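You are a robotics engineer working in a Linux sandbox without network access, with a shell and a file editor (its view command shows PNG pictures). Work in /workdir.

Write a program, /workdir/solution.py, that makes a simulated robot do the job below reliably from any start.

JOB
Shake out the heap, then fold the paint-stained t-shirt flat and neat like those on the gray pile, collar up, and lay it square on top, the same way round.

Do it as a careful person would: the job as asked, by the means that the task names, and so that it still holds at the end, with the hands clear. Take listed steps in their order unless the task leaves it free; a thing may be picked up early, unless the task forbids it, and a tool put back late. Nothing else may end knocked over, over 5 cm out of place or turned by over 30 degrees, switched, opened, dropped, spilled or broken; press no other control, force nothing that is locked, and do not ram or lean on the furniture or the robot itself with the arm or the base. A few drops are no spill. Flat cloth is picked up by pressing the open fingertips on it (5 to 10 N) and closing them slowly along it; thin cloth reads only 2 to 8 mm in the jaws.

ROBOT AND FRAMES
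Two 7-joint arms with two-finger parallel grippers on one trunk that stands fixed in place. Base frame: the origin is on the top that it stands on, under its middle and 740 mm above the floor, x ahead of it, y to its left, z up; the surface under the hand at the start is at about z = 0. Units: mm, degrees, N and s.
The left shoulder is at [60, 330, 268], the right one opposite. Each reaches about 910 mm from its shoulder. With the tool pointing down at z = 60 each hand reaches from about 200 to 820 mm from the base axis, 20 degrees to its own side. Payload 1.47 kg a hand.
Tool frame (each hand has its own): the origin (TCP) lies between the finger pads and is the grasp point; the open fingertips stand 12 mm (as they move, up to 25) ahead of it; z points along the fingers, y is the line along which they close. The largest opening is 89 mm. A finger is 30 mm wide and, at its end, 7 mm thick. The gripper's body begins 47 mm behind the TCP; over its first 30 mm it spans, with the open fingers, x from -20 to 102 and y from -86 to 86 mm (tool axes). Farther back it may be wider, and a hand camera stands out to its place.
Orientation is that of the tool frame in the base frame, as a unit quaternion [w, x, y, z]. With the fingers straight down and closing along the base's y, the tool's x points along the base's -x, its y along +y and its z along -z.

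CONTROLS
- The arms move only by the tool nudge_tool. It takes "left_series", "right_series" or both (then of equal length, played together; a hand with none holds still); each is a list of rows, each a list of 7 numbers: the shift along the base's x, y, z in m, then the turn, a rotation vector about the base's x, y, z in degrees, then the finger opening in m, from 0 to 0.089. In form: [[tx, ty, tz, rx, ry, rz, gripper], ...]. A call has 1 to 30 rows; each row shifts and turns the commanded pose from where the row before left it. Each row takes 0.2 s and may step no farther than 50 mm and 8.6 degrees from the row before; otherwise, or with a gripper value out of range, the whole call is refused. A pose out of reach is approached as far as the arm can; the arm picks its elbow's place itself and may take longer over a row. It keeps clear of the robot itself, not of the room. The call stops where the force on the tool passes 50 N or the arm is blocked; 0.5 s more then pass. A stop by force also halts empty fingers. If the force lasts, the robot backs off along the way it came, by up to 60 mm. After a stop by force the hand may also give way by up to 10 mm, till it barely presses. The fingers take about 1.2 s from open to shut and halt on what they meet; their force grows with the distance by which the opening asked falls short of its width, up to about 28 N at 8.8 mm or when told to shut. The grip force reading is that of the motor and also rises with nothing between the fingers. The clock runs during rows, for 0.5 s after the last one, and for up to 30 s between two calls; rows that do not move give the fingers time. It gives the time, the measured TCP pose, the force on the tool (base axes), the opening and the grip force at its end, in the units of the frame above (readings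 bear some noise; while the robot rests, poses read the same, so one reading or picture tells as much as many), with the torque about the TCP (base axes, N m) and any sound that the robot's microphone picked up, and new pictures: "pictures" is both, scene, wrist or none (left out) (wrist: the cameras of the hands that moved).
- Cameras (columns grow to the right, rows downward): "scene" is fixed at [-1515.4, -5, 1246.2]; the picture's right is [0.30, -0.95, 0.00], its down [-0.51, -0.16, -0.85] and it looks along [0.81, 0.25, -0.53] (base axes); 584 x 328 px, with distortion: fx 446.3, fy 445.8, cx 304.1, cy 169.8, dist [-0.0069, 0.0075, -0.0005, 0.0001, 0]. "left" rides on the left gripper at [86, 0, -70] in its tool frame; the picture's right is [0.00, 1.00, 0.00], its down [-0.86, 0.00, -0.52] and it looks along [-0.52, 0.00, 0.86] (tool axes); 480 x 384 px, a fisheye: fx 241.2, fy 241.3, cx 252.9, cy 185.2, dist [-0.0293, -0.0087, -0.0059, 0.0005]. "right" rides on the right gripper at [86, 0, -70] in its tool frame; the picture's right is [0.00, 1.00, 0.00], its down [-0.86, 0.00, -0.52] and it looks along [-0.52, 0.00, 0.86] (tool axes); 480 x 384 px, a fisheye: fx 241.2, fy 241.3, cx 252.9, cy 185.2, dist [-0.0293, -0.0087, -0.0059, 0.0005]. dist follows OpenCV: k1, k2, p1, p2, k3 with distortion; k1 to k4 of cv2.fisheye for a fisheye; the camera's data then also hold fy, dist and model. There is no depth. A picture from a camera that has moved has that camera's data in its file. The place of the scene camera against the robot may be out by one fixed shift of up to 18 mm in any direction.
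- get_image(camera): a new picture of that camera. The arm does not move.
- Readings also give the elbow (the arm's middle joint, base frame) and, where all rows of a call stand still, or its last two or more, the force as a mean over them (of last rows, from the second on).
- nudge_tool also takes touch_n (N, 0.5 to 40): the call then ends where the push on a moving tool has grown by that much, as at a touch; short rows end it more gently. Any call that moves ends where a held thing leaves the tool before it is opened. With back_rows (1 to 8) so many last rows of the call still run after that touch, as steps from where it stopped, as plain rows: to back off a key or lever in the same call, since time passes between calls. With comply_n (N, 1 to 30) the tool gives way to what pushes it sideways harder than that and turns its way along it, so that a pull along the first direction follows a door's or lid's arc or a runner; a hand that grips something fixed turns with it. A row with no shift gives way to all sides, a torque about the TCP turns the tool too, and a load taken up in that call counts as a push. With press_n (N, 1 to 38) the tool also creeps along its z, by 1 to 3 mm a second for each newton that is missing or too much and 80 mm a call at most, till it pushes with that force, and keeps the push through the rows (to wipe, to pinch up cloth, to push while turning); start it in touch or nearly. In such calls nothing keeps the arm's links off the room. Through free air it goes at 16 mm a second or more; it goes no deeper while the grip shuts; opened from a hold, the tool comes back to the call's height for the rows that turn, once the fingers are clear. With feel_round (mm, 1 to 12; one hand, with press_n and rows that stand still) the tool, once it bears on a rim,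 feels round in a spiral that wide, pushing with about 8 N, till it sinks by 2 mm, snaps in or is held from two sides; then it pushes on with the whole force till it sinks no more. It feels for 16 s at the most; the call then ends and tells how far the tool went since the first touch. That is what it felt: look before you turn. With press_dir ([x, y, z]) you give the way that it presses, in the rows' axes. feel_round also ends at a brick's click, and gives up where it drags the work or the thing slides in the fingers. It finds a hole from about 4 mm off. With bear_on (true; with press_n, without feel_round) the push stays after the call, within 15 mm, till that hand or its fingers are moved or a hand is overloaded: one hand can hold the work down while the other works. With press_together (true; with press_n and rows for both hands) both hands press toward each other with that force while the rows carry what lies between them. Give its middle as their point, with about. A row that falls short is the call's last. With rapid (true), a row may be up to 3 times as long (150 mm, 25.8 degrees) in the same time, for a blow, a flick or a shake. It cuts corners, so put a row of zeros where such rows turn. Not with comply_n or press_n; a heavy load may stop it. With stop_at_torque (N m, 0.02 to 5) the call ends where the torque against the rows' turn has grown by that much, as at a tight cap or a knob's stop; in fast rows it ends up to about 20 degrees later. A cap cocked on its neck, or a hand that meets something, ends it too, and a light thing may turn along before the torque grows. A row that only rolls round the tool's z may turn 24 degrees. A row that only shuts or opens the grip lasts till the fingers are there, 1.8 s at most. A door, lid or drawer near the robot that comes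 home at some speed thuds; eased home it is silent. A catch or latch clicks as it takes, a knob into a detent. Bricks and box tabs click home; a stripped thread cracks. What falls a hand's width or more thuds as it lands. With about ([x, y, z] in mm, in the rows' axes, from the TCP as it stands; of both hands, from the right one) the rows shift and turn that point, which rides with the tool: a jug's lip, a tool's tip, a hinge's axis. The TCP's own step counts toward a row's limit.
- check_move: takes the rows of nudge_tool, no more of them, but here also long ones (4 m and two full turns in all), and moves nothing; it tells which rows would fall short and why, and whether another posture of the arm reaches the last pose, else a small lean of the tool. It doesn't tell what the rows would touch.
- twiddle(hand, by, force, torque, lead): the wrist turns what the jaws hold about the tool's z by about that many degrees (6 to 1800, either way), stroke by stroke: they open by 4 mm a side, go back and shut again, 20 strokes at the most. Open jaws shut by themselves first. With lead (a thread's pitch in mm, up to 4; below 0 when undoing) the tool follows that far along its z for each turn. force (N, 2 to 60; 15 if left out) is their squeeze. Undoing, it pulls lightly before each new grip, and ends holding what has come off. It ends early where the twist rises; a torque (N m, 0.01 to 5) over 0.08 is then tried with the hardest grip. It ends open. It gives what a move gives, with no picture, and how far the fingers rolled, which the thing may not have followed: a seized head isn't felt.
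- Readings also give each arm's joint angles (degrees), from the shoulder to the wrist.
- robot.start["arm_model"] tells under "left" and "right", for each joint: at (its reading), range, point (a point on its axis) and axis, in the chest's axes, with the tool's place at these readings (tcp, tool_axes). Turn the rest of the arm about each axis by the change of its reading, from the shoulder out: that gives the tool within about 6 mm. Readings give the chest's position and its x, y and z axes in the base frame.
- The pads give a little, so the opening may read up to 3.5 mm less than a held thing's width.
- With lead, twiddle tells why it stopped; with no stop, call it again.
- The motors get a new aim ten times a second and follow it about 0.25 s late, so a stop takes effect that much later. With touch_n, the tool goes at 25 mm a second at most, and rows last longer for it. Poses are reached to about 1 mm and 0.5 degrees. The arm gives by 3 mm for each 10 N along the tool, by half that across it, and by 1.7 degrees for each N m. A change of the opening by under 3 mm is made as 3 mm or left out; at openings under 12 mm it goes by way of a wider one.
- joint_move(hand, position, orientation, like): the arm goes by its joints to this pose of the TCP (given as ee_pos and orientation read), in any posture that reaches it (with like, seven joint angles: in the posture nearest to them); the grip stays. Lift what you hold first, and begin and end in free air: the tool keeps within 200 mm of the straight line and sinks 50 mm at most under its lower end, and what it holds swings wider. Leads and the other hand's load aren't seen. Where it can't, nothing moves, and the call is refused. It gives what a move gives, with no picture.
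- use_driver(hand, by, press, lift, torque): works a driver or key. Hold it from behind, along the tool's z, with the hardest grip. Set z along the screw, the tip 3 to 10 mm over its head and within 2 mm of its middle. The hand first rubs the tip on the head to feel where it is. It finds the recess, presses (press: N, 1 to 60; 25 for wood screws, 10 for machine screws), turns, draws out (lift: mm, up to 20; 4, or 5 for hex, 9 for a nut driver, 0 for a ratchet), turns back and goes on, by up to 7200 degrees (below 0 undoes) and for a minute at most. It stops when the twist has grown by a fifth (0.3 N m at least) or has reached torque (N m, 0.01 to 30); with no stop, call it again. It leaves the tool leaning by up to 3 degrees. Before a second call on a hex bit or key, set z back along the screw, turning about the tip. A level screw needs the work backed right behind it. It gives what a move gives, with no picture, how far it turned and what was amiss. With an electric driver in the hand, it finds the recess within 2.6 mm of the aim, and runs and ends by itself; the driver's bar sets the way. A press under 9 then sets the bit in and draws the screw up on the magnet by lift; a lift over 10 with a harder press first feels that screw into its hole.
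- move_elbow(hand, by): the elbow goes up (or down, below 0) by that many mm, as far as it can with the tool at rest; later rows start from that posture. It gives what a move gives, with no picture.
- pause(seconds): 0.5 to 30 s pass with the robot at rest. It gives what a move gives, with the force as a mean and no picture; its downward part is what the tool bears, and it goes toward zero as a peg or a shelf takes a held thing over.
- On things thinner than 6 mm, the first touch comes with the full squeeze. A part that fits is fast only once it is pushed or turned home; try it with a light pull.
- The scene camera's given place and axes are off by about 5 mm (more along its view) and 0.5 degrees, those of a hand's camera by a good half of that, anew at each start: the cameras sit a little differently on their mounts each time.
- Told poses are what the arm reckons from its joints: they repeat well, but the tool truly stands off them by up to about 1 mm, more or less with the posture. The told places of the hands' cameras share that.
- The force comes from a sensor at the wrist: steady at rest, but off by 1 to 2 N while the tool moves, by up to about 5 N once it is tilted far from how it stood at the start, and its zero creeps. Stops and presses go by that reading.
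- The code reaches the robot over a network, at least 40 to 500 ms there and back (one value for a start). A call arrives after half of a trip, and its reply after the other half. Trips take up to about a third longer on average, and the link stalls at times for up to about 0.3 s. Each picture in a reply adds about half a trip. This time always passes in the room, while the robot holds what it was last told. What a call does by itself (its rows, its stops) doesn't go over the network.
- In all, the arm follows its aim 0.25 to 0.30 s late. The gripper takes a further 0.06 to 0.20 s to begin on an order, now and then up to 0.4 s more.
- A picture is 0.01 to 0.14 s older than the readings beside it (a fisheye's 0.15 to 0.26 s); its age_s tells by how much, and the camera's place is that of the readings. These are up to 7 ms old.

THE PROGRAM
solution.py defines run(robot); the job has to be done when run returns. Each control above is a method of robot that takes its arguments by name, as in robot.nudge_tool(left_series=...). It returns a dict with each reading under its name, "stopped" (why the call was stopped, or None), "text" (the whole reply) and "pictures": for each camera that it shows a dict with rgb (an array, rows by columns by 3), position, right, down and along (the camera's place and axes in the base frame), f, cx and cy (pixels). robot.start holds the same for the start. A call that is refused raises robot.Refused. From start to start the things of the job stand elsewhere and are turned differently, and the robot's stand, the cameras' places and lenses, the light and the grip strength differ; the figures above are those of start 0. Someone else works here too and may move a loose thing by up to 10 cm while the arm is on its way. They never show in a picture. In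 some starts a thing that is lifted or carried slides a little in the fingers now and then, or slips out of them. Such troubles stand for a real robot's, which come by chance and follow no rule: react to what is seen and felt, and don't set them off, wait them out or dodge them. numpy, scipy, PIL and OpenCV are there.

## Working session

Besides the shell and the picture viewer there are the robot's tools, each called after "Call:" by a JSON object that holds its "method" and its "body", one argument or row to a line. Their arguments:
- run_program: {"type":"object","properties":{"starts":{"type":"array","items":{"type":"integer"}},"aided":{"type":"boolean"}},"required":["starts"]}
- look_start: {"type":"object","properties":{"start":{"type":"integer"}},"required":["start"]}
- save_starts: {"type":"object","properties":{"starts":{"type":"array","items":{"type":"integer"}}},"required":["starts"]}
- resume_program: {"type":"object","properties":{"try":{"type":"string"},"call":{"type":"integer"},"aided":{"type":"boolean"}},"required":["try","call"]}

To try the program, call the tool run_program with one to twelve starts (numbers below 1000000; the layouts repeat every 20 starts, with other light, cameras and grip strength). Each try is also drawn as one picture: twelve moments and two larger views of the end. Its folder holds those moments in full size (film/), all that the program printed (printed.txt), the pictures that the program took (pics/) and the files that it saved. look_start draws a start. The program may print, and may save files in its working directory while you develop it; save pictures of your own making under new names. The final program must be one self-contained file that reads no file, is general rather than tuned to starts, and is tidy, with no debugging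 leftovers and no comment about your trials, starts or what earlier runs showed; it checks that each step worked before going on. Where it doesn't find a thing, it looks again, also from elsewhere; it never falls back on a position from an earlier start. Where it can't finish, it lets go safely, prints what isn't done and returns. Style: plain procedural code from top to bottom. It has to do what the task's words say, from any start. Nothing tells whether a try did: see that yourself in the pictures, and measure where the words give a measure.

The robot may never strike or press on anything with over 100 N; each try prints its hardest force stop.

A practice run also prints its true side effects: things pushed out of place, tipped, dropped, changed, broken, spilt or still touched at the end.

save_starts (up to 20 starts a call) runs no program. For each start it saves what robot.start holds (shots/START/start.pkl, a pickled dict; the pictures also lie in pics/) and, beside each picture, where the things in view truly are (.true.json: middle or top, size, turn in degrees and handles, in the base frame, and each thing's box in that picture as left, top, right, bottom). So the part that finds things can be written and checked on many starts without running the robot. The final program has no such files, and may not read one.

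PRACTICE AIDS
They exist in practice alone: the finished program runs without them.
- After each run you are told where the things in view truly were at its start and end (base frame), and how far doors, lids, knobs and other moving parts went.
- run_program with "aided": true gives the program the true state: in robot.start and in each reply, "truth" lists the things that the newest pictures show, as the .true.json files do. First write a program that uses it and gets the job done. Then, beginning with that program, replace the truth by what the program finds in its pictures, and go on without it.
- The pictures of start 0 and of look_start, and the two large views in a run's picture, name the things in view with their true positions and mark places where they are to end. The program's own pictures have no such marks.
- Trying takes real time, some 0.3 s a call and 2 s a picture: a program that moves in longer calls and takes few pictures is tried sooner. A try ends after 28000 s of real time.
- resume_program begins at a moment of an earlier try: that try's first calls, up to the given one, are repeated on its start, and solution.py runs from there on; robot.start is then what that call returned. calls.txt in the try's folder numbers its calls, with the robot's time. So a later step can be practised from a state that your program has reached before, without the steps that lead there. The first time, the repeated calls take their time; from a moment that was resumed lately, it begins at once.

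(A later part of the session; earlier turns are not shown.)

```bash
cd /workdir; cat job.py
```

```text
# ---------------------------------------------------------------- shaking out

STAND = {'left': (430, 130, 480), 'right': (430, -270, 480)}


def stand_at(place, heading=0.0):
    """Waypoints to a place from which the hand's camera overlooks the table."""
    return [at(place, heading, 12 * unit(heading), 89), at()]


def first_look():
    """Find the pile, and the paint spots on the table, which are not to be taken for cloth."""
    for place in ((400, 330, 490), (400, 470, 560), (330, 250, 560)):
        move({'left': stand_at(place), 'right': stand_at((400, -100, 490))})
        pic = shot('left')
        S['pile'] = find_pile(pic)
        if S['pile'] is not None:
            break
    else:
        raise Trouble('the pile was not found')
    print('pile', np.round(S['pile']))  #D
    spots, large = np.zeros(GX.shape, bool), np.zeros(GX.shape, bool)
    for pic in (pic, shot('right')):
        gray = not_wood(*top_view(pic)) & ~pile_shadow(pic, 4)
        spots |= gray
        for piece in pieces(gray, 4000):
            large |= piece
    S['spots'] = morph(spots & ~morph(large, cv2.MORPH_DILATE, 10), cv2.MORPH_DILATE, 6)


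def within_reach(hand):
    """Where on the table that hand can pinch, however it is turned."""
    near_pile = morph(polygon(box_corners(S['pile'])), cv2.MORPH_DILATE, 45)
    roomy = (np.hypot(GX - 60, np.abs(GY) - 330) > 200) & (GX > 190) & (GX < 636) & (GY > -365)
    return (np.hypot(GX - 60, GY - SHOULDER[hand][1]) < 825) & roomy & TABLE & ~near_pile


def tip_of(hand, cloth, direction, inset):
    """The point nearest to the cloth's farthest tip that the hand can pinch, and a heading for that."""
    points, good = points_of(morph(cloth, cv2.MORPH_OPEN, 6)), points_of(morph(cloth, cv2.MORPH_ERODE, 8) & within_reach(hand))
    if not len(good):
        raise Trouble('no cloth within reach of the %s hand' % hand)
    end = points[np.argmax(points @ unit(direction))]
    along = bearing(end - points[np.linalg.norm(points - end, axis=1) < 60].mean(0))
    point = good[np.argmin(np.linalg.norm(good - end + inset * unit(along), axis=1))]
    off = wrap(along - handy(hand, point), 180)
    upright = np.linalg.norm(lean_for(hand, (*point, 0))) < 15
    return point, handy(hand, point) + upright * np.sign(off) * max(0, abs(off) - 35)


def pinch_tip(hand, direction, zone=TABLE, z=8.0):
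    """Pinch the tip of the shirt that lies farthest in that direction; the hand starts where it overlooks it."""
    stand = S['pose'][hand].copy()
    for attempt in range(3):
        view = look([hand], z)
        point, heading = tip_of(hand, view['cloth'] & zone, direction, 22 + 10 * attempt)
        dbg_draw(view, 'tip', [point])  #D
        move({hand: pinch_path(hand, point, heading, level=-attempt, above=160)})
        dbg_log('pinched')  #D
        if holds(hand):
            return
        move({hand: [at(grip=60, rows=2), at(z=160)] + stand_at(stand[:3], stand[3])})
    raise Trouble('the %s hand gets no hold' % hand)


def hang_and_shake(hand):
    heading, y = -35 * SIDE[hand], 60 * SIDE[hand]
    move_holding({hand: [at(z=130), at((440, y, 540), heading), at((460, y, 830))]})
    shake([hand], (0, -60, -80), 2)


def take_two_tips():
    """Hang the shirt from any point, then from its lowest tip, and take the tip that is lowest then with the other hand."""
    move({'left': stand_at((400, 250, 490)), 'right': stand_at((400, -140, 490))})
    cloth = look(z=20)['cloth']
    if not cloth.any():
        raise Trouble('the shirt was not found')
    hand = max(HANDS, key=lambda h: (cloth & within_reach(h)).sum() * (3 if h == 'left' else 1))
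    if hand == 'left':
        move({'left': stand_at((400, 100, 490)), 'right': [at((500, -350, 620), 0, (40, 0))]})
    else:
        move({'left': stand_at((400, 350, 480))})
    pinch_tip(hand, 0, z=20)
    hang_and_shake(hand)
    move_holding({hand: [at((460, -270, 230), handy(hand, (460, -270))), at((450, -300, 90))]})
    if hand == 'left':
        move({'left': [at(grip=60, rows=2), at(z=200), at((420, 50, 380)), at((400, 330, 480), 0)], 'right': [at()] * 3 + stand_at((430, -160, 480))})
    else:
        move({'right': [at(grip=60, rows=2), at(z=200)] + stand_at((430, -160, 480))})
    pinch_tip('right', 90)
    hang_and_shake('right')
    move({'right': [at((480, -340, 430), 0), at(z=345)], 'left': [at()] + stand_at((400, 100, 490), -20)})
    pinch_tip('left', 90)


def gap_between():
    return np.linalg.norm(S['pose']['left'][:3] - S['pose']['right'][:3])


def draw_taut(stride):
    """Move the left hand away from the right one till the cloth between them pulls; returns how far it went."""
    (x, y, z), slack, pull, gone = S['pose']['left'][:3], S['reply']['right_wrist_force'][1], 0.0, 0.0
    while pull < 1.5 and gap_between() < 720:
        gone += stride if pull < 0.6 else stride / 2
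        move_holding({'left': [at((x, y + gone, z))]})
        pull = S['reply']['right_wrist_force'][1] - slack
        dbg_log('gap %.0f pull %.1f' % (gap_between(), pull))  #D
    if pull > 2.5:
        gone -= min(stride / 2, 6 * (pull - 1.5))
        move_holding({'left': [at((x, y + gone, z))]})
    return gone


def spread_and_shake():
    """Lift the shirt with both hands, draw it taut between them and shake it."""
    gap = max(gap_between() - 10, 220)

    def pair(x, z):
        return at((x, gap - 370, z), 80), at((x, -370, z), 35)
    rise = tuple(at(z=max(S['pose'][hand][2], 120)) for hand in HANDS) if gap < 300 else (at(), at())
    move_holding(both(rise, pair(540, 480), pair(600, 680), (at(), at())))
    draw_taut(44)
    shake(HANDS, (0, 0, -100), 2)
    dbg_scene()  #D


def lay_across():
    """Draw the hanging shirt over the table toward the robot, still holding it."""
    y = S['pose']['left'][1]
    pairs = [(at((x, y, z), lean=(lean, 0)), at((x + more, -370, z), lean=(lean, 0))) for x, z, more, lean in ((690, 450, 0, 0), (300, 240, 30, 10))]
    move_holding(both(*pairs, (at(), at())), 65)


def draw_in(view):
    """Raise the hands till the shirt's far end is well on the table."""
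    for _ in range(3):
        far = GX[view['cloth']].max(initial=0)
        if far < 640:
            break
        rise = 100 if far > 655 else 50
        move_holding({hand: [at(z=S['pose'][hand][2] + rise), at()] for hand in HANDS}, 50)
        view = look()
    return view


def take_far_corner(hand, direction):
    """One hand lets go and takes a corner at the shirt's far end, while the other keeps its hold."""
    stand = stand_at((450, -20, 480), -15) if hand == 'left' else stand_at((450, -110, 480), 10)
    move({hand: [at(z=150), at(grip=60, rows=2), at(z=260)] + stand, OTHER[hand]: [at(z=150)]})
    pinch_tip(hand, direction, GX > 380, 3.0)


def shake_out():
    """Go from corner to corner till the left hand has a sleeve, and the right one the hem on that side."""
    take_two_tips()
    turns = []
    for _ in range(7):
        spread_and_shake()
        narrow = gap_between() < 545
        if narrow:
            lay_sideways(corner_hold())
        else:
            lay_across()
        view = look()
        axis = ribs(view, GX > 400)
        if narrow and axis is not None and abs(axis - 105) < 25:
            zone = across(layout()) > 90
            (fit, amiss), (_, reverse) = (fit_shirt(view, zone, axis + turn + np.arange(-6, 7, 3)) for turn in (0, 180))
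            print('   held fit', np.round(fit), amiss, reverse)  #D
            dbg_draw(view, 'held', lines=[on_shirt(fit, OUTLINE)])  #D
            if amiss < min(8000, reverse):
                return
        dbg_draw(view, 'laid')  #D
        draw_in(view)
        if axis is not None and abs(wrap(axis - 20 * narrow, 180)) < 27:
            turns.append(('right', 50))
        else:
            turns.append(('right', 0) if turns[-2:] == [('left', 0)] * 2 else ('left', 0))
        print('   turn', turns[-1])  #D
        take_far_corner(*turns[-1])
    raise Trouble('the shirt does not open out')


# ---------------------------------------------------------------- folding
# A hold on one side of the shirt is: how much further out the left hand has it than the right one,
# how far from the hem the left and the right hand have it, and their headings from the shirt's axis.

FOLD = 141.0


def layout():
    """Where the shirt is folded: between the wall and the pile, the collar toward the pile."""
    far, near = box_corners(S['pile'])[1:3]
    return np.array([412.0, np.clip(np.interp(355, [near[0], far[0]], [near[1], far[1]]) - 678, -458, -405), 102])


def across(fit):
    """For each cell of the map, how far it lies beyond the shirt's middle line."""
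    return in_pattern(fit, np.dstack([GX, GY]))[..., 0]


def corner_hold():
    return [100.0, 15 + np.sqrt(max(gap_between(), 150) ** 2 - 100 ** 2), 15.0, -32, -32]


def side_pair(fit, hold, u, z, slope=90, lean=0.0):
    """Waypoints for a hold: the right hand at u across and z high, the left one further along the cloth's slope."""
    du, dz = hold[0] * unit(slope)
    upper, lower = on_shirt(fit, [(u + du, hold[1]), (u, hold[2])])
    lean = lean * unit(fit[2] - 90)
    return at((*upper, z + dz), fit[2] + hold[3], lean), at((*lower, z), fit[2] + hold[4], lean + off_the_wall(fit, lower))


def off_the_wall(fit, place):
    return -np.interp(place[1], [-460, -380], [22, 0]) * unit(fit[2])


def lay_sideways(hold):
    """Draw the shirt, which hangs from one side, over the table's far edge toward the robot, still holding it."""
    fit = layout()
    outside = np.array([725, fit[1] + 12, 90])
    if hold[0]:
        pairs = [side_pair(outside, hold, 0, 540), side_pair(outside, hold, 0, 380), side_pair(fit, hold, 130, 290, 105), side_pair(fit, hold, -70, 225, 112, 12)]
    else:
        pairs = [side_pair(outside, hold, 0, 570), side_pair(outside, hold, 0, 300), side_pair(fit, hold, 130, 200), side_pair(fit, hold, -40, 80), side_pair(fit, hold, 12 - FOLD, 12)]
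    move_holding(both(*pairs, (at(), at())), 55)
    dbg_log('laid')  #D


def let_go(level, away):
    move({hand: release_path(hand, level, away) + stand_at(STAND[hand]) for hand in HANDS})


def fold_over(fit, hold, flap, line, start):
    """Carry the held side, flap wide at the hem, over a line along the shirt, from the slope start on, and let it go."""
    side, pairs = np.sign(line), []
    for angle in np.arange(start, 181, 30):
        share = angle / 180
        u, z = line + side * (flap * unit(angle)[0] + 16 * share), 0.85 * flap * unit(angle)[1] + 8 + 10 * share
        pairs.append(side_pair(fit, hold, u, z, angle if side > 0 else 180 - angle, (10 if side > 0 else -30) * share ** 2))
    move_holding(both(*pairs), 40)
    dbg_log('folded')  #D
    let_go(11, -side * unit(fit[2] - 90))


def look_flat():
    """The shirt as it lies with its near side folded: the view, the fit of the rest, and the area amiss there."""
    view = look()
    axis = ribs(view, GX > 350)
    fit, amiss = fit_shirt(view, across(layout()) > -40, np.arange(-8, 9, 4) + (layout()[2] if axis is None else axis))
    print('   flat fit', np.round(fit), amiss, 'stains', stains(view), 'layout', layout())  #D
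    dbg_draw(view, 'flat', lines=[on_shirt(fit, OUTLINE)])  #D
    if amiss > 15000 or abs(fit[2] - layout()[2]) > 25:
        raise Trouble('the shirt does not lie flat')
    return view, fit, amiss


def edge_along(view, fit, start, end):
    """How far along a line of the pattern, which starts on the cloth, the cloth reaches; NaN where its edge is hidden."""
    length = np.linalg.norm(np.subtract(end, start))
    columns, rows = np.round(cell_of(on_shirt(fit, np.linspace(start, end, int(length) + 1)))).astype(int).T
    rows, columns = np.clip(rows, 0, GX.shape[0] - 1), np.clip(columns, 0, GX.shape[1] - 1)
    reach = np.flatnonzero(view['cloth'][rows, columns]).max(initial=0)
    return float(reach) if view['known'][rows, columns][reach:reach + 24].any() and TABLE[rows, columns][reach:reach + 8].all() else np.nan


def hem_and_top(view, fit, u):
    """Where the cloth begins and ends at u across; the pattern stands in for a hidden edge."""
    seen = np.array([200 - edge_along(view, fit, (u, 200), (u, -80)), 400 + edge_along(view, fit, (u, 400), (u, 700))])
    return np.where(np.isnan(seen), [0, np.interp(abs(u), *np.array(HALF[6:3:-1]).T)], seen)


def pinch_side(fit, places, opening, outward):
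    """Pinch the shirt at two places of its pattern, closing across it; the hold, or None."""
    paths = {}
    for hand, point, turn in zip(HANDS, on_shirt(fit, places), (-180, 0)):
        if point[0] + (1 + outward) * opening / 2 > 672 or point[1] < -468:
            raise Trouble('the shirt lies too far out')
        paths[hand] = pinch_path(hand, point, fit[2] + turn, opening, -1.5, outward * unit(fit[2] - 90), off_the_wall(fit, point) / 2)
    move(paths)
    dbg_log('side')  #D
    if all(map(holds, HANDS)):
        return [places[0][0] - places[1][0], places[0][1], places[1][1], -180, 0]
    let_go(3, np.zeros(2))
    return None


def far_corners(view, fit):
    """The places just inside the far sleeve's tip and the hem's far corner, as far as they lie on the table."""
    places = np.array([(328, 490), (194, hem_and_top(view, fit, 205)[0] + 22)], float)
    places[:, 0] -= np.maximum(0, on_shirt(fit, places)[:, 0] - 618) / unit(fit[2] - 90)[0]
    return places


def turn_over(fit, hold, u):
    """Lift the shirt by its far side, held at u across, shake it and lay it down on its other face."""
    high = np.array([600, layout()[1] + 25, 90])
    slack = [hold[0], hold[1] - 15, *hold[2:]]
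    move_holding(both(side_pair(fit, hold, u - 20, 100, 70), side_pair(high, slack, -60, 400), side_pair(high, slack, 0, 620), (at(), at())))
    hold[1] += draw_taut(14) - 15
    shake(HANDS, (0, 0, -90), 1)
    dbg_scene()  #D
    lay_sideways(hold)
    if hold[0]:
        fold_over(layout(), hold, 55, -FOLD, 90)
    else:
        let_go(11, -0.6 * unit(layout()[2] - 90))


def fold_sides():
    """Turn the shirt over by a side's fold line, which folds that side, till it lies on its face; then fold the other side in."""
    fold_over(layout(), corner_hold(), 70, -FOLD, 90)
    creased = False
    for _ in range(8):
        view, fit, amiss = look_flat()
        dbg_scene()  #D
        edge = -np.array([edge_along(view, fit, (0, v), (-260, v)) for v in np.linspace(50, 560, 9)])
        hem, top = hem_and_top(view, fit, FOLD)
        print('   edge', np.round(edge), 'creased', creased, 'hem top', hem, top)  #D
        if creased and stains(view) < 500 and amiss < 2500 and not (np.abs(edge + FOLD) > 22).any():
            places = far_corners(view, fit)
            hold = pinch_side(fit, places, 50, 1)
            if hold:
                line = np.nanmedian(np.r_[edge, -FOLD]) + 2 * FOLD
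                fold_over(fit, hold, places[1, 0] - line, line, 30)
                return fit
        else:
            on_line = top > 585
            places = np.array([(FOLD, top - 28), (FOLD, hem + 22)]) if on_line else far_corners(view, fit)
            hold = pinch_side(fit, places, *((56, 0) if on_line else (50, 1)))
            if hold:
                turn_over(fit, hold, places[1, 0])
                creased = on_line
    raise Trouble('the sides do not fold straight')


# ---------------------------------------------------------------- stacking

def pinch_shoulders(fit):
    """Pinch both shoulders of the folded strip through all layers; returns the cloth's length from the fingers to the hem and to the collar."""
    for attempt in range(3):
        view = look(z=8)
        sides = np.array([[side * edge_along(view, fit, (0, v), (260 * side, v)) for v in np.linspace(50, 560, 9)] for side in (-1, 1)])
        low, high = np.nanmedian(sides[:, -3:], axis=1)
        ends = np.array([hem_and_top(view, fit, u) for u in (low + 24, high - 24)])
        inner = np.minimum(ends[:, 1].mean() - 40, in_pattern(fit, box_corners(S['pile'])[1:3]).mean(0)[1] + 300)
        places = [(low + 24, inner), (high - 24, inner)]
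        print('   strip', np.round(sides).tolist(), ends.tolist(), np.round(places).tolist())  #D
        dbg_draw(view, 'strip', on_shirt(fit, places), [on_shirt(fit, OUTLINE)])  #D
        dbg_scene()  #D
        move({'left': stand_at((S['pile'][0] - 50, S['pile'][1], 490))})
        pile = find_pile(shot('left'))
        S['pile'] = S['pile'] if pile is None else pile
        print('   pile', pile)  #D
        move({hand: pinch_path(hand, point, fit[2] - 90, 50, -1 - attempt, unit(fit[2]), above=150) for hand, point in zip(HANDS, on_shirt(fit, places))})
        dbg_log('shoulders')  #D
        if all(map(holds, HANDS)):
            return inner - ends[:, 0].mean(), 646 - inner
        let_go(6, unit(fit[2]))
    raise Trouble('no hold on the shoulders')


def stack(fit):
    """Lift the strip by its shoulders, lay its hem on the pile going outward, and the rest on top coming back."""
    hang, collar = pinch_shoulders(fit)
    gap, pile = gap_between(), S['pile']
    middle = (S['pose']['left'][:2] + S['pose']['right'][:2]) / 2

    def pair(middle, axis, z):
        return tuple(at((*middle + SIDE[hand] * gap / 2 * unit(axis + 90), z), axis - 90) for hand in HANDS)

    def on_pile(along, z):
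        while np.linalg.norm(pair(pile[:2] + along * unit(pile[2]), pile[2], z + PILE_TOP)[1][0][:3] - SHOULDER['right']) > 912:
            along -= 2
        return pair(pile[:2] + along * unit(pile[2]), pile[2], z + PILE_TOP)
    far = pile[3] / 2 + 5
    top = pile[3] + 22 - collar
    hem = far - (hang - top - 15)
    back = -unit(fit[2])
    lift = [pair(middle + 25 * back, fit[2], 90), pair(middle + 60 * back + [60, 0], fit[2] - 14, 340), pair(middle + 90 * back + [110, 0], 55, hang + 70)]
    move_holding(both(*lift), 45)
    dbg_scene()  #D
    move_holding(both(pair(np.array([420.0, 230]), pile[2] + 10, hang + 90), on_pile(hem - 20, hang + 35), (at(rows=5), at())), 45)
    dbg_log('hanging')  #D
    dbg_scene()  #D
    outward = [on_pile(along, hang - (along - hem) - 4) for along in np.linspace(hem, far - 25, 4)]
    move_holding(both(*outward, on_pile(far - 25, top - 25)), 30)
    dbg_log('hem down')  #D
    dbg_scene()  #D
    move_holding(both(on_pile(60, top - 100), on_pile(far - top + 45, 85), on_pile(far - top, 22)), 35)
    dbg_log('top down')  #D
    dbg_scene()  #D
    room = np.linalg.norm(S['pose']['right'][:2] - SHOULDER['left'][:2])
    move({hand: release_path(hand, PILE_TOP + 20, -np.interp(room, [200, 260], [0.25, 0.8]) * unit(pile[2])) for hand in HANDS})
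    move({'left': [at((*pile[:2] + [0, 60], 300))] + stand_at((pile[0] - 50, pile[1], 490)), 'right': [at((420, 170, 300))] + stand_at((430, -130, 480))})
    dbg_end()  #D


def put_down():
    """Whatever is held is set down on the middle of the table, and both hands stand back."""
    for _ in range(3):
        try:
            move({hand: [at(z=max(S['pose'][hand][2], 200))] for hand in HANDS}, 40)
            held = [hand for hand in HANDS if holds(hand)]
            if held:
                places = {hand: (380, -100 + SIDE[hand] * (110 if len(held) == 2 else 0)) for hand in held}
                paths = {hand: [at(z=500), at((*places[hand], 500), 0), at(z=100)] for hand in held}
                move({hand: paths.get(hand, [at((430, 300 * SIDE[hand], 480), 0)]) for hand in HANDS}, 60)
            move({hand: [at(grip=60, rows=2), at(z=300)] + stand_at(STAND[hand]) for hand in HANDS})
            return
        except (Trouble, S['robot'].Refused):
            continue


def run(robot):
    begin(robot)
    first_look()
    for attempt in range(2):
        try:
            shake_out()
            stack(fold_sides())
            return
        except (Trouble, robot.Refused) as trouble:
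            print('Starting over:', trouble)
            dbg_scene()  #D
            if S['reply']['t'] > 130: return  #D
            put_down()
    print('Not done: the shirt is not folded on the pile.')
```

```bash
cd /workdir; cat lib.py arm.py dbg.py
```

```text
"""Shake out the t-shirt, fold it and lay it on the pile.

A pose is [x, y, z of the fingertips, heading of the hand camera's side, lean toward x, lean toward y, grip].
A fit is the place of the flat shirt: [x, y of the hem's middle, bearing from hem to collar].
"""
import cv2
import numpy as np
from scipy.ndimage import minimum_filter1d
from scipy.optimize import least_squares
from scipy.spatial.transform import Rotation as Rot

HANDS = ('left', 'right')
OTHER = {'left': 'right', 'right': 'left'}
SIDE = {'left': 1.0, 'right': -1.0}
SHOULDER = {hand: np.array([60.0, 330 * SIDE[hand], 268]) for hand in HANDS}
WALL = -500.0
MAST = np.array([[48.0, 0, 0], [-190, 0, 830]])
LEANS = np.array(sorted(((x, y) for x in np.arange(-100, 101, 2.5) for y in np.arange(-100, 101, 2.5)), key=np.linalg.norm))
S = {}


class Trouble(Exception):
    """A step did not work."""


# ---------------------------------------------------------------- poses

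def unit(degrees):
    return np.array([np.cos(np.radians(degrees)), np.sin(np.radians(degrees))])


def bearing(vector):
    return float(np.degrees(np.arctan2(vector[1], vector[0])))


def wrap(degrees, period=360.0):
    return (degrees + period / 2) % period - period / 2


def handy(hand, place):
    """The heading at which the wrist is in the middle of its range."""
    return bearing(np.asarray(place[:2]) - SHOULDER[hand][:2])


def tip(opening):
    """How far the fingertips stand ahead of the TCP."""
    return np.interp(opening, [0, 30, 50, 70, 89], [25, 24.5, 22, 18, 12])


def turn_of(pose):
    heading, x, y = np.asarray(pose, float).T[3:6]
    return Rot.from_rotvec(np.array([y, -x, 0 * x]).T, degrees=True) * Rot.from_rotvec(180 * np.array([*unit(heading / 2), 0 * x]).T, degrees=True)


def tcp_of(pose):
    return pose[..., :3] - turn_of(pose).apply([0, 0, 1]) * tip(pose[..., 6:])


def lean_for(hand, place, wanted=(0, 0)):
    """The lean nearest to the wanted one at which the arm is neither stretched nor cramped."""
    leans = LEANS + wanted
    size = np.radians(np.linalg.norm(leans, axis=1, keepdims=True))
    axes = np.hstack([np.radians(leans) * np.sinc(size / np.pi), -np.cos(size)])
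    wrist = np.asarray(place) - SHOULDER[hand] - 272 * axes
    aside = wrist - axes * (wrist * axes).sum(1, keepdims=True)
    wrist -= 76 * aside / (np.linalg.norm(aside, axis=1, keepdims=True) + 1e-9)
    span, out = np.linalg.norm(wrist, axis=1), wrist[:, :2] @ unit(handy(hand, place))
    amiss = np.maximum.reduce([span - 575, 235 - span, 120 - out])
    return leans[np.argmax(amiss <= max(0, amiss.min() + 4))]


def measured(hand):
    w, x, y, z = S['reply'][hand + '_orientation']
    return np.array(S['reply'][hand + '_ee_pos'], float), Rot.from_quat([x, y, z, w])


def joints(hand):
    return np.array(S['reply'][hand + '_joint angles'], float)


def width(hand):
    return S['reply'][hand + '_gripper_width']


def holds(hand):
    return S['pose'][hand][6] == 0 and width(hand) > 0.8


def take_readings(hand):
    """Let the measured pose be the commanded one."""
    place, turn = S['aim'][hand] = measured(hand)
    pose, z = S['pose'][hand], turn.apply([0, 0, 1])
    lean = np.degrees(np.arccos(np.clip(-z[2], -1, 1))) * unit(bearing(z))
    heading = bearing((Rot.from_rotvec([-lean[1], lean[0], 0], degrees=True) * turn).apply([1, 0, 0]))
    pose[:6] = [*place + tip(pose[6]) * z, pose[3] + wrap(heading - pose[3]), *lean]


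def begin(robot):
    S.update(robot=robot, reply=robot.start, pose={}, aim={}, chest=np.array(robot.start['chest position'], float))
    S['arms'] = {h: {k: np.array(v, float) for k, v in robot.start['arm_model'][h].items()} for h in HANDS}
    for hand in HANDS:
        S['arms'][hand]['axis'] /= np.linalg.norm(S['arms'][hand]['axis'], axis=1, keepdims=True)
        heading = handy(hand, measured(hand)[0]) + SIDE[hand] * joints(hand)[6]
        S['pose'][hand] = np.array([0, 0, 0, heading, 0, 0, 0 if width(hand) < 20 else width(hand)], float)
        take_readings(hand)
    dbg_begin(robot)  #D


# ---------------------------------------------------------------- keeping the elbows off the wall and the mast

def cross(a, b):
    return a[..., [1, 2, 0]] * b[..., [2, 0, 1]] - a[..., [2, 0, 1]] * b[..., [1, 2, 0]]


def chain(hand, q):
    """Tool place and axes, and each joint's point and axis, at the joint angles q (one posture or several)."""
    model = S['arms'][hand]
    angles, spin = np.radians(q - model['at'])[..., None, None], cross(np.eye(3), model['axis'][:, None])
    owns = np.eye(3) + np.sin(angles) * spin + (1 - np.cos(angles)) * (spin @ spin)
    turn, place, points, axes = np.eye(3), model['point'][0] + S['chest'] + 0 * q[..., :3], [], []
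    for k, link in enumerate(np.diff([*model['point'], model['tcp']], axis=0)):
        turn = turn @ owns[..., k, :, :]
        points.append(place)
        axes.append(turn @ model['axis'][k])
        place = place + turn @ link
    return place, turn @ model['tool_axes'].T, np.stack(points, -2), np.stack(axes, -2)


def follow(hand, postures, goal, aim, swing=0.0):
    """One step of least joint motion toward a tool pose, as the arm takes it; swing moves the elbow aside meanwhile."""
    place, turn, points, axes = chain(hand, postures)
    error = np.hstack([goal - place, 150 * cross(turn.transpose(0, 2, 1), aim.T).sum(1)])
    error *= np.minimum(1, 60 / (np.linalg.norm(error, axis=1, keepdims=True) + 1e-9))
    effects = np.concatenate([cross(axes, place[:, None] - points), 300 * axes], 2)
    change = np.degrees(effects @ np.linalg.solve(effects.transpose(0, 2, 1) @ effects + 200 * np.eye(6), error[..., None]))[..., 0]
    if np.any(swing):
        idle = np.linalg.svd(effects)[0][..., -1]
        drift = (idle[:, :3, None] * cross(axes[:, :3], points[:, 3:4] - points[:, :3])).sum(1)
        change += idle * (swing * np.sign((drift * cross(points[:, 4] - points[:, 0], points[:, 3] - points[:, 0])).sum(1)))[:, None]
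    return np.clip(postures + change, *S['arms'][hand]['range'].T), points, axes


def clearance(hand, postures, points, axes):
    """How far elbow, forearm and wrist stay from the wall, the mast and the other arm's side, and the last joint from its stop."""
    elbow, wrist = points[:, 3], points[:, 4]
    bulge = elbow + 115 * SIDE[hand] * axes[:, 3]
    beads = np.array([bulge, bulge + 0.4 * (wrist - bulge), elbow, (elbow + wrist) / 2, wrist])
    along = (MAST[1] - MAST[0]) / np.linalg.norm(MAST[1] - MAST[0])
    room = np.minimum(beads[..., 1] - WALL, np.linalg.norm(cross(beads - MAST[0], along), axis=2) - 30) - np.array([[20], [30], [55], [55], [80]])
    own_side = SIDE[hand] * elbow[:, 1] - np.clip(0.5 * SIDE[hand] * wrist[:, 1] - 60, -100, 100)
    return np.minimum.reduce([room.min(0), own_side, 2 * (S['arms'][hand]['range'][6, 1] - np.abs(postures[:, 6]))])


def keep_clear(hand, poses, least):
    """Swing the elbow aside if these poses would bring the arm near something; False if no posture leaves the least room."""
    poses = np.array(poses)
    way = np.r_[0, np.cumsum(np.maximum(np.linalg.norm(np.diff(poses[:, :3], axis=0), axis=1), 4 * np.linalg.norm(np.diff(poses[:, 3:6], axis=0), axis=1)) + 1e-3)]
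    fine = np.array([np.interp(np.linspace(0, way[-1], int(way[-1] / 22) + 2), way, column) for column in poses.T]).T
    goals, aims = tcp_of(fine), turn_of(fine).as_matrix()
    swings, own = np.arange(-30, 31), 30
    postures = np.tile(joints(hand), (len(swings), 1))
    for share in [0.3] * 12 + [0]:
        postures, points, axes = follow(hand, postures, goals[0], aims[0], share * swings)
    ahead, gaps, heights, now = postures, np.inf, points[:, 3, 2], clearance(hand, postures, points, axes)
    for goal, aim in zip([*goals[1:], goals[-1]], [*aims[1:], aims[-1]]):
        last, (ahead, points, axes) = ahead, follow(hand, ahead, goal, aim)
        gaps = np.minimum(gaps, clearance(hand, last, points, axes))
    gaps = minimum_filter1d(gaps, 3)
    if gaps[own] > 10:
        return True
    scores, steady = np.full(len(swings), -np.inf), {}
    for k, swing in enumerate(swings):
        passed = np.linspace(own, k, abs(swing) + 1).astype(int)
        rises = np.diff(heights[passed])
        steady[k] = (rises > 1.2).all() or (rises < -1.2).all()
        if (steady[k] or poses[0, 2] > 110) and now[passed].min() > min(now[own], 8) - 3:
            scores[k] = min(gaps[k], 28) - 0.15 * abs(postures[k, 0]) - 0.2 * abs(swing) - 3 * (swing != 0)
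    best = scores.argmax()
    if gaps[best] < 10: print('   TIGHT', hand, np.round(gaps[[own, best]]), np.round(poses[0]), np.round(poses[-1]))  #D
    if gaps[best] < least or best == own:
        return gaps[best] >= least
    if steady[best]:
        S['reply'] = S['robot'].move_elbow(hand=hand, by=float(heights[best] - heights[own]))
    else:
        place, turn = S['aim'][hand]
        S['reply'] = S['robot'].joint_move(hand=hand, position=place.tolist(), orientation=np.roll(turn.as_quat(), 1).tolist(), like=postures[best].tolist())
    dbg_keep(S['reply'])  #D
    print('   swivel', hand, swings[best], np.round(gaps[[own, best]]), 'elbow' if steady[best] else 'joint', 'j1', round(postures[best, 0]), 'err', np.abs(joints(hand) - postures[best]).max().round())  #D
    return True


# ---------------------------------------------------------------- moving

def at(place=None, heading=None, lean=None, grip=None, z=None, rows=1):
    """A waypoint. What is left out stays, but at a new place the hand stands upright if it can."""
    x, y, height = (None,) * 3 if place is None else (*place, None)[:3]
    if lean is None:
        lean = (None, None) if place is None else (0, 0)
    return np.array([x, y, height if z is None else z, heading, *lean, grip], float), rows


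def poses_along(paths, step):
    """The pose after each row for hands that go through their waypoints side by side."""
    poses = {hand: [S['pose'][hand]] for hand in paths}
    for k in range(max(map(len, paths.values()))):
        goals, rows = {}, 1
        for hand, path in paths.items():
            (given, least), here = path[k] if k < len(path) else at(), poses[hand][-1]
            goal = goals[hand] = np.where(np.isnan(given), here, given)
            if not np.isnan(given[:6]).all():
                goal[3] = np.clip(goal[3], handy(hand, goal) - 160, handy(hand, goal) + 160)
                goal[4:6] = lean_for(hand, goal[:3], goal[4:6])
            rows = max(rows, least, int(np.ceil(max(np.linalg.norm(goal[:3] - here[:3]) / step, np.linalg.norm(goal[3:6] - here[3:6]) / 14))))
        for hand in paths:
            poses[hand] += list(np.linspace(poses[hand][-1], goals[hand], rows + 1)[1:])
    return poses


def row_to(hand, pose):
    place, turn = S['aim'][hand]
    shift, spin = tcp_of(pose) - place, (turn_of(pose) * turn.inv()).as_rotvec(degrees=True)
    shift *= min(1, 149.5 / (np.linalg.norm(shift) + 1e-9))
    spin *= min(1, 25.6 / (np.linalg.norm(spin) + 1e-9))
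    if np.linalg.norm(shift) < 0.02 and np.linalg.norm(spin) < 0.01:
        shift, spin = np.zeros(3), np.zeros(3)
    S['pose'][hand], S['aim'][hand] = pose.copy(), (place + shift, Rot.from_rotvec(spin, degrees=True) * turn)
    return [*map(float, shift / 1000), *map(float, spin), float(np.clip(pose[6], 0, 89)) / 1000]


def play(poses):
    """Send the rows to these poses, in parts if they are many or need more than one posture."""
    rows = len(next(iter(poses.values()))) - 1
    if rows > 30 or not all(keep_clear(hand, poses[hand], 8 if rows > 4 else -10) for hand in poses):
        if rows <= 4:
            raise Trouble('an arm has no room')
        play({hand: part[:rows // 2 + 1] for hand, part in poses.items()})
        play({hand: part[rows // 2:] for hand, part in poses.items()})
        return
    series = {hand + '_series': [row_to(hand, pose) for pose in part[1:]] for hand, part in poses.items()}
    reply = S['reply'] = S['robot'].nudge_tool(rapid=True, **series)
    dbg_keep(reply)  #D
    if reply['stopped'] or 'out of reach' in reply['text']:
        dbg_off()  #D
        for hand, part in poses.items():
            S['pose'][hand][6] = 0 if width(hand) < 15 and 0 in (part[0][6], part[-1][6]) else width(hand)
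            take_readings(hand)
        if reply['stopped'] or any(np.linalg.norm((S['pose'][hand] - part[-1])[[0, 1, 2, 6]]) > 12 for hand, part in poses.items()):
            raise Trouble(reply['stopped'] or 'a hand fell short')


def move(paths, step=80.0):
    """Take the hands through their waypoints, at most step mm in a row."""
    play(poses_along(paths, step))


def move_holding(paths, step=80.0):
    move(paths, step)
    if not all(holds(hand) for hand in paths):
        raise Trouble('the shirt slipped out')


def both(*pairs):
    """Paths for both hands from (left, right) pairs of waypoints."""
    return {hand: [pair[k] for pair in pairs] for k, hand in enumerate(HANDS)}


def shake(hands, stroke, times):
    paths = {}
    for hand in hands:
        place, lean = S['pose'][hand][:3], S['pose'][hand][4:6]
        paths[hand] = [at(place + stroke, lean=lean), at(), at(place, lean=lean), at()] * times + [at()]
    move_holding(paths, 145)


def fingers_at(point, level, heading, lean, opening):
    """A waypoint at which the fingers' lowest edge is at that level."""
    axes = turn_of([0, 0, 0, heading, *lean]).as_matrix()
    return at((*point, level + 13 * abs(axes[2, 0]) + (opening / 2 + 3) * abs(axes[2, 1])), heading, lean, opening)


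def pinch_path(hand, point, heading, opening=60.0, level=0.0, outward=(0, 0), lean=(0, 0), above=120.0):
    """Press the open fingertips on the cloth and close them along it. With outward, the inner finger stays at the point."""
    lean = lean_for(hand, (*point, level + 5), lean)

    def fingers(gap, height=0.0):
        return fingers_at(point + np.multiply(outward, gap / 2), level + height, heading, lean, gap)
    return [fingers(opening, h) for h in (above, 30, 8, 0, 0)] + [fingers(gap) for gap in np.linspace(opening, 0, 6)[1:]] + [at()]


def release_path(hand, level, away):
    """Let go of an edge that has been set down, and leave upward and along away, so that it falls that way."""
    place, heading, lean = S['pose'][hand][:2], S['pose'][hand][3], S['pose'][hand][4:6]
    steps = [(6, 0, 12), (12, 0, 24), (18, 0, 36), (18, 0, 36), (40, 14, 36), (60, 110, 36)]
    return [fingers_at(place + shift * np.asarray(away), level + rise, heading, lean, gap) for shift, rise, gap in steps]




import time, json
_print = print


def print(*a, **k):
    with open('out.txt', 'a') as f:
        _print(*a, file=f)


def dbg_begin(robot):
    S.update(t0=time.time(), calls=-1)
    dbg_keep(robot.start)


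def dbg_log(tag=''):
    r = S['reply']
    print('%s #%d t=%.1f wall=%.0f' % (tag, S['calls'], r['t'], time.time() - S['t0']), *[
        '| %s %s w=%.1f ff=%.0f F=%s' % (h[0], np.round(S['pose'][h][:3]).astype(int).tolist(), width(h), r[h + '_finger_force'], np.round(r[h + '_wrist_force'], 1).tolist()) for h in HANDS])


def dbg_keep(reply):
    S['calls'] += 1
    with open('log.jsonl', 'a') as f:
        f.write(json.dumps(dict({k: v for k, v in reply.items() if k != 'pictures'}, call=S['calls'], shots=list(reply.get('pictures') or []), pose={h: S['pose'][h].tolist() for h in HANDS}), default=str) + '\n')
    for t in reply.get('truth', []):
        if 'paint' in t['name'] and reply.get('pictures'):
            new = np.array(t['own_corners'] + [t['neck']], float)
            if 'shown' not in S or np.abs(new - S['shown']).max() > 4:
                a, b, c = new[:3, :2]
                print('   truth #%d' % S['calls'], np.round(new).astype(int).tolist(), 'open', t['lies_open'], 'top', t['top_z'], 'up' if (b - a)[0] * (c - b)[1] > (b - a)[1] * (c - b)[0] else 'down')
            S['truth'], S['shown'] = t, new


def dbg_off():
    dbg_log('   OFF')
    print([l for l in S['reply']['text'].split('\n') if 'reach' in l or 'stop' in l])


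def dbg_scene():
    dbg_keep(S['robot'].get_image(camera='scene'))


def dbg_end():
    dbg_log('done')
    dbg_scene()
    pic = shot('left')
    image, seen = top_view(pic, PILE_TOP + 10)
    dbg_draw(dict(image=image, known=seen, cloth=np.zeros(GX.shape, bool)), 'end', lines=[box_corners(S['pile'])])


def dbg_draw(view, name, marks=(), lines=()):
    im = np.clip(view['image'] * 1.25, 0, 255).astype(np.uint8)
    cv2.drawContours(im, cv2.findContours(view['cloth'].astype(np.uint8), cv2.RETR_EXTERNAL, cv2.CHAIN_APPROX_NONE)[0], -1, (0, 255, 0), 1)
    for p in marks:
        cv2.circle(im, tuple(int(v) for v in cell_of(p[:2])), 4, (255, 0, 0), -1)
    for l in lines:
        cv2.polylines(im, [np.round(cell_of(l)).astype(np.int32)], True, (255, 255, 0), 1)
    if 'truth' in S:
        for p, t in zip(S['truth']['own_corners'] + [S['truth']['neck']], 'HHSSN'):
            cv2.putText(im, t, tuple(int(v) for v in cell_of(p[:2]) + [-4, 4]), 0, 0.4, (0, 0, 255) if p[2] < 60 else (0, 255, 255), 1)
    cv2.imwrite('d%03d_%s.png' % (S['calls'], name), im[:, :, ::-1])
```

```bash
cd /workdir; cat see.py fit.py
```

```text
# ---------------------------------------------------------------- seeing

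CELL = 2.0
PILE_TOP = 48.0
FAR, NEAR, LEFT, RIGHT = 700.0, 60.0, 780.0, -520.0
GX, GY = np.meshgrid(np.arange(FAR, NEAR, -CELL), np.arange(LEFT, RIGHT, -CELL), indexing='ij')
TABLE = (GX < 668) & (GY > -484) & (GY < 738) & ~((GX < 250) & (GY > 605))


def cell_of(points):
    points = np.asarray(points, float)
    return np.stack([(LEFT - points[..., 1]) / CELL, (FAR - points[..., 0]) / CELL], -1)


def place_of(cells):
    cells = np.asarray(cells, float)
    return np.stack([FAR - cells[..., 1] * CELL, LEFT - cells[..., 0] * CELL], -1)


def disc(radius):
    size = 2 * int(round(radius / CELL)) + 1
    return cv2.getStructuringElement(cv2.MORPH_ELLIPSE, (size, size))


def morph(mask, how, radius):
    return cv2.morphologyEx(mask.astype(np.uint8), how, disc(radius)) > 0


def polygon(points):
    mask = np.zeros(GX.shape, np.uint8)
    cv2.fillPoly(mask, [np.round(cell_of(points) * 8).astype(np.int32)], 1, shift=3)
    return mask > 0


def project(pic, points):
    """Pixels of points in a fisheye picture, and their angles from its axis."""
    d = (points - np.array(pic['position'])) @ np.array([pic['right'], pic['down'], pic['along']]).T
    across = np.hypot(d[..., 0], d[..., 1]) + 1e-9
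    angle = np.arctan2(across, d[..., 2])
    scale = angle * np.polyval(list(pic['dist'])[::-1] + [1], np.minimum(angle, 1.3) ** 2) / across
    return pic['f'] * scale * d[..., 0] + pic['cx'], pic['fy'] * scale * d[..., 1] + pic['cy'], angle


def robot_pixels(pic, hand):
    """Where the robot itself may show in the picture of that hand's camera."""
    mask = np.zeros(pic['rgb'].shape[:2], np.uint8)
    mask[312:] = 1
    place, turned = measured(hand)
    half = width(hand) / 2
    for side in (-1, 1):
        corners = [(x, side * y, z) for x in (-17, 17) for y, z in ((half - 3, tip(2 * half) + 3), (half + 10, tip(2 * half) + 3), (half - 3, -45), (half + 22, -20), (half + 48, -45))]
        u, v, _ = project(pic, place + turned.apply(corners))
        cv2.fillConvexPoly(mask, cv2.convexHull(np.c_[u, v].astype(np.int32)), 1)
    mask = cv2.dilate(mask, np.ones((7, 7), np.uint8))
    limbs = [((40, 0, 0), (30, 0, 100), 55), (*MAST, 30)]
    for h in HANDS:
        tcp, turn, points, axes = chain(h, joints(h))
        limbs += [(points[0] * [1, 1, 0], points[0], 72), (points[0], points[3], 95)]
        if h != hand:
            body = tcp - 85 * turn[:, 2] + 30 * turn[:, 0]
            limbs += [(points[3], points[4], 125), (points[4], body, 95), (body, tcp - 15 * turn[:, 2], 45 + width(h) / 2)]
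    for a, b, radius in limbs:
        beads = np.linspace(a, b, 12)
        for u, v, angle, distance in zip(*project(pic, beads), np.linalg.norm(beads - pic['position'], axis=1)):
            if angle < 1.5 and distance > radius:
                cv2.circle(mask, (int(u), int(v)), int(pic['f'] * np.arcsin(radius / distance) * 1.1), 1, -1)
    return mask


def top_view(pic, z=0.0):
    """The picture as a map of the level z, and where that map is good."""
    u, v, angle = project(pic, np.dstack([GX, GY, np.full_like(GX, z)]))
    u, v = u.astype(np.float32), v.astype(np.float32)
    image = cv2.remap(pic['rgb'].astype(np.float32), u, v, cv2.INTER_LINEAR)
    hidden = cv2.remap(pic['robot'], u, v, cv2.INTER_NEAREST, borderValue=1) > 0
    return image, ~hidden & (angle < 0.97) & (v > 2)


def not_wood(image, seen):
    """What lacks the table's brown."""
    tone = np.log(cv2.GaussianBlur(image, (0, 0), 1.0) + 4)
    brown = 0.5 * tone[..., 0] + tone[..., 1] - 1.5 * tone[..., 2]
    values = brown[seen & TABLE]
    wood = np.median(values[values > np.percentile(values, 96) - 0.15])
    return (brown < wood - 0.22) & seen & TABLE


def pieces(mask, least):
    """The connected parts of at least that area (mm2), holes filled, largest first."""
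    contours = [c for c in cv2.findContours(mask.astype(np.uint8), cv2.RETR_EXTERNAL, cv2.CHAIN_APPROX_NONE)[0] if cv2.contourArea(c) * CELL ** 2 >= least]
    return [cv2.drawContours(np.zeros(GX.shape, np.uint8), [c], -1, 1, -1) > 0 for c in sorted(contours, key=cv2.contourArea, reverse=True)]


def shot(hand):
    reply = S['robot'].get_image(camera=hand)
    dbg_keep(reply)  #D
    pic = reply['pictures'][hand]
    pic['robot'] = robot_pixels(pic, hand)
    return pic


def points_of(mask):
    return np.c_[GX[mask], GY[mask]]


def box_corners(box):
    """Corners of a box [x, y, bearing, length, width]."""
    return box[:2] + np.array([[1, 1], [1, -1], [-1, -1], [-1, 1]]) * box[3:] / 2 @ np.array([unit(box[2]), unit(box[2] + 90)])


def find_pile(pic):
    """The box round the pile's top, its bearing pointing away from the robot."""
    view, seen = top_view(pic, PILE_TOP)
    for piece in pieces(morph(not_wood(view, seen), cv2.MORPH_OPEN, 36), 70000):
        corners = cv2.boxPoints(cv2.minAreaRect(points_of(piece).astype(np.float32))).astype(float)
        short, long = sorted([corners[1] - corners[0], corners[2] - corners[1]], key=np.linalg.norm)
        box = np.array([*corners.mean(0), wrap(bearing(long), 180), np.linalg.norm(long), np.linalg.norm(short)])
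        if 320 < box[3] < 420 and 250 < box[4] < 330:
            return box
    return None


def pile_shadow(pic, margin=12):
    """The part of the table's map that the pile covers or hides."""
    eye = np.array(pic['position'])
    corners = box_corners(S['pile'])
    spread = np.vstack([corners, eye[:2] + (corners - eye[:2]) * eye[2] / (eye[2] - PILE_TOP)])
    return morph(polygon(cv2.convexHull(spread.astype(np.float32))[:, 0]), cv2.MORPH_DILATE, margin)


def see_shirt(pics, z=3.0):
    """Maps of the shirt on the table from these pictures: image, cloth, and where the answer is known."""
    image, gray, known = np.zeros(GX.shape + (3,), np.float32), np.zeros(GX.shape, bool), np.zeros(GX.shape, bool)
    slant = np.full(GX.shape, np.inf)
    for pic in pics:
        view, seen = top_view(pic, z)
        x, y, height = pic['position']
        mine, other = np.hypot(GX - x, GY - y) / height, not_wood(view, seen)
        free = seen & TABLE & ~pile_shadow(pic)
        if (other & free).sum() > 500:
            view *= 150 / np.median(view[other & free], 0)
        new = free & (mine < slant)
        image[new | (seen & ~known)], gray[new], slant[new] = view[new | (seen & ~known)], other[new], mine[new]
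        known |= new
    spots = S['spots'] & known
    known &= ~spots
    share = cv2.GaussianBlur((gray & known).astype(np.float32), (0, 0), 6) / (cv2.GaussianBlur(known.astype(np.float32), (0, 0), 6) + 1e-6)
    found = pieces(morph(gray & (known | (spots & (share > 0.5))), cv2.MORPH_OPEN, 4), 2500)
    found = [f for f in found if morph(f, cv2.MORPH_ERODE, 14).any()]
    cloth = np.any(found, 0) if found else np.zeros(GX.shape, bool)
    return dict(image=image, cloth=cloth, known=known)


def look(hands=HANDS, z=3.0):
    return see_shirt([shot(hand) for hand in hands], z)


def ribs(view, zone):
    """The bearing of the knit's ribs, which run from hem to collar; None where the cloth is too crumpled to show them."""
    inside = morph(view['cloth'] & zone, cv2.MORPH_ERODE, 10).astype(np.float32)
    tone = np.log(view['image'].sum(2) + 12)
    fine = np.clip(tone - cv2.GaussianBlur(tone, (0, 0), 2.5), -0.02, 0.02) * cv2.GaussianBlur(inside, (0, 0), 2)
    power = cv2.GaussianBlur(np.fft.fftshift(np.abs(np.fft.fft2(fine, (768, 768))) ** 2).astype(np.float32), (0, 0), 2)
    across, waves = unit(np.arange(180.0)), 768 * CELL / np.arange(10, 16, 0.2)
    polar = cv2.remap(power, np.float32(384 + np.outer(across[0], waves)), np.float32(384 - np.outer(across[1], waves)), cv2.INTER_LINEAR)
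    strength = (polar / (np.median(polar, 0) + 1e-9)).max(1)
    print('   ribs', strength.argmax(), round(float(strength.max())))  #D
    return float(strength.argmax()) if strength.max() > 60 else None


# ---------------------------------------------------------------- the shirt's pattern

HALF = [(0, 0), (238, 0), (245, 400), (293, 383), (379, 502), (215, 598), (80, 644), (45, 635), (0, 632)]
OUTLINE = np.array(HALF + [(-u, v) for u, v in HALF[-2:0:-1]], float)


def on_shirt(fit, points):
    """Table places of points (across, from the hem up) of the shirt's pattern; across grows to the right of its axis."""
    points = np.asarray(points, float)
    return fit[:2] + points[..., :1] * unit(fit[2] - 90) + points[..., 1:] * unit(fit[2])


def in_pattern(fit, points):
    return (np.asarray(points, float) - fit[:2]) @ np.array([unit(fit[2] - 90), unit(fit[2])]).T


def gaps_to(outline, points):
    """Distances of points from a closed outline."""
    edges = np.roll(outline, -1, 0) - outline
    offsets = points[:, None] - outline
    share = np.clip((offsets * edges).sum(2) / (edges ** 2).sum(1), 0, 1)
    return np.linalg.norm(offsets - share[..., None] * edges, axis=2).min(1)


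def rim_of(view, zone):
    """Points of the cloth's rim that are well inside the zone."""
    cells = np.vstack([c[:, 0] for c in cv2.findContours(view['cloth'].astype(np.uint8), cv2.RETR_EXTERNAL, cv2.CHAIN_APPROX_NONE)[0]])
    return place_of(cells[morph(zone, cv2.MORPH_ERODE, 4)[cells[:, 1], cells[:, 0]]])


def fit_shirt(view, zone, angles=range(0, 360, 4)):
    """Where the flat pattern matches the cloth in the zone: [x, y of the hem's middle, axis], and the area amiss."""
    zone = zone & view['known']
    votes = cv2.resize(((2.0 * view['cloth'] - 1) * zone).astype(np.float32), None, fx=0.25, fy=0.25, interpolation=cv2.INTER_AREA)
    votes, best = np.pad(votes, 80), (-np.inf,)
    for angle in angles:
        shape = on_shirt(np.array([0, 0, angle]), OUTLINE - [0, 330])
        stamp = cv2.fillPoly(np.zeros((105, 105), np.uint8), [np.round((52 - shape[:, ::-1] / (4 * CELL)) * 8).astype(np.int32)], 1, shift=3)
        _, score, _, corner = cv2.minMaxLoc(cv2.matchTemplate(votes, stamp.astype(np.float32), cv2.TM_CCORR))
        best = max(best, (score, angle, corner))
    fit = np.r_[place_of((np.array(best[2]) - 28) * 4 + 1.5) - 330 * unit(best[1]), best[1]]
    rim = rim_of(view, zone)[::3]
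    if len(rim) > 10:
        fit = least_squares(lambda f: gaps_to(OUTLINE, in_pattern(f, rim)), fit, loss='cauchy', f_scale=5, x_scale=[1, 1, 0.2], max_nfev=25).x
    pattern = polygon(on_shirt(fit, OUTLINE))
    amiss = zone & ((view['cloth'] & ~morph(pattern, cv2.MORPH_DILATE, 14)) | (~view['cloth'] & morph(pattern, cv2.MORPH_ERODE, 14)))
    return fit, amiss.sum() * CELL ** 2


def stains(view):
    """The area of paint on the cloth's upper side."""
    inside = morph(view['cloth'], cv2.MORPH_ERODE, 16)
    tone = np.log(cv2.GaussianBlur(view['image'], (0, 0), 1.0) + 4)
    hue = tone - tone.mean(2, keepdims=True)
    return (morph(inside & (np.linalg.norm(hue - np.median(hue[inside], 0), axis=2) > 0.13), cv2.MORPH_OPEN, 2)).sum() * CELL ** 2
```

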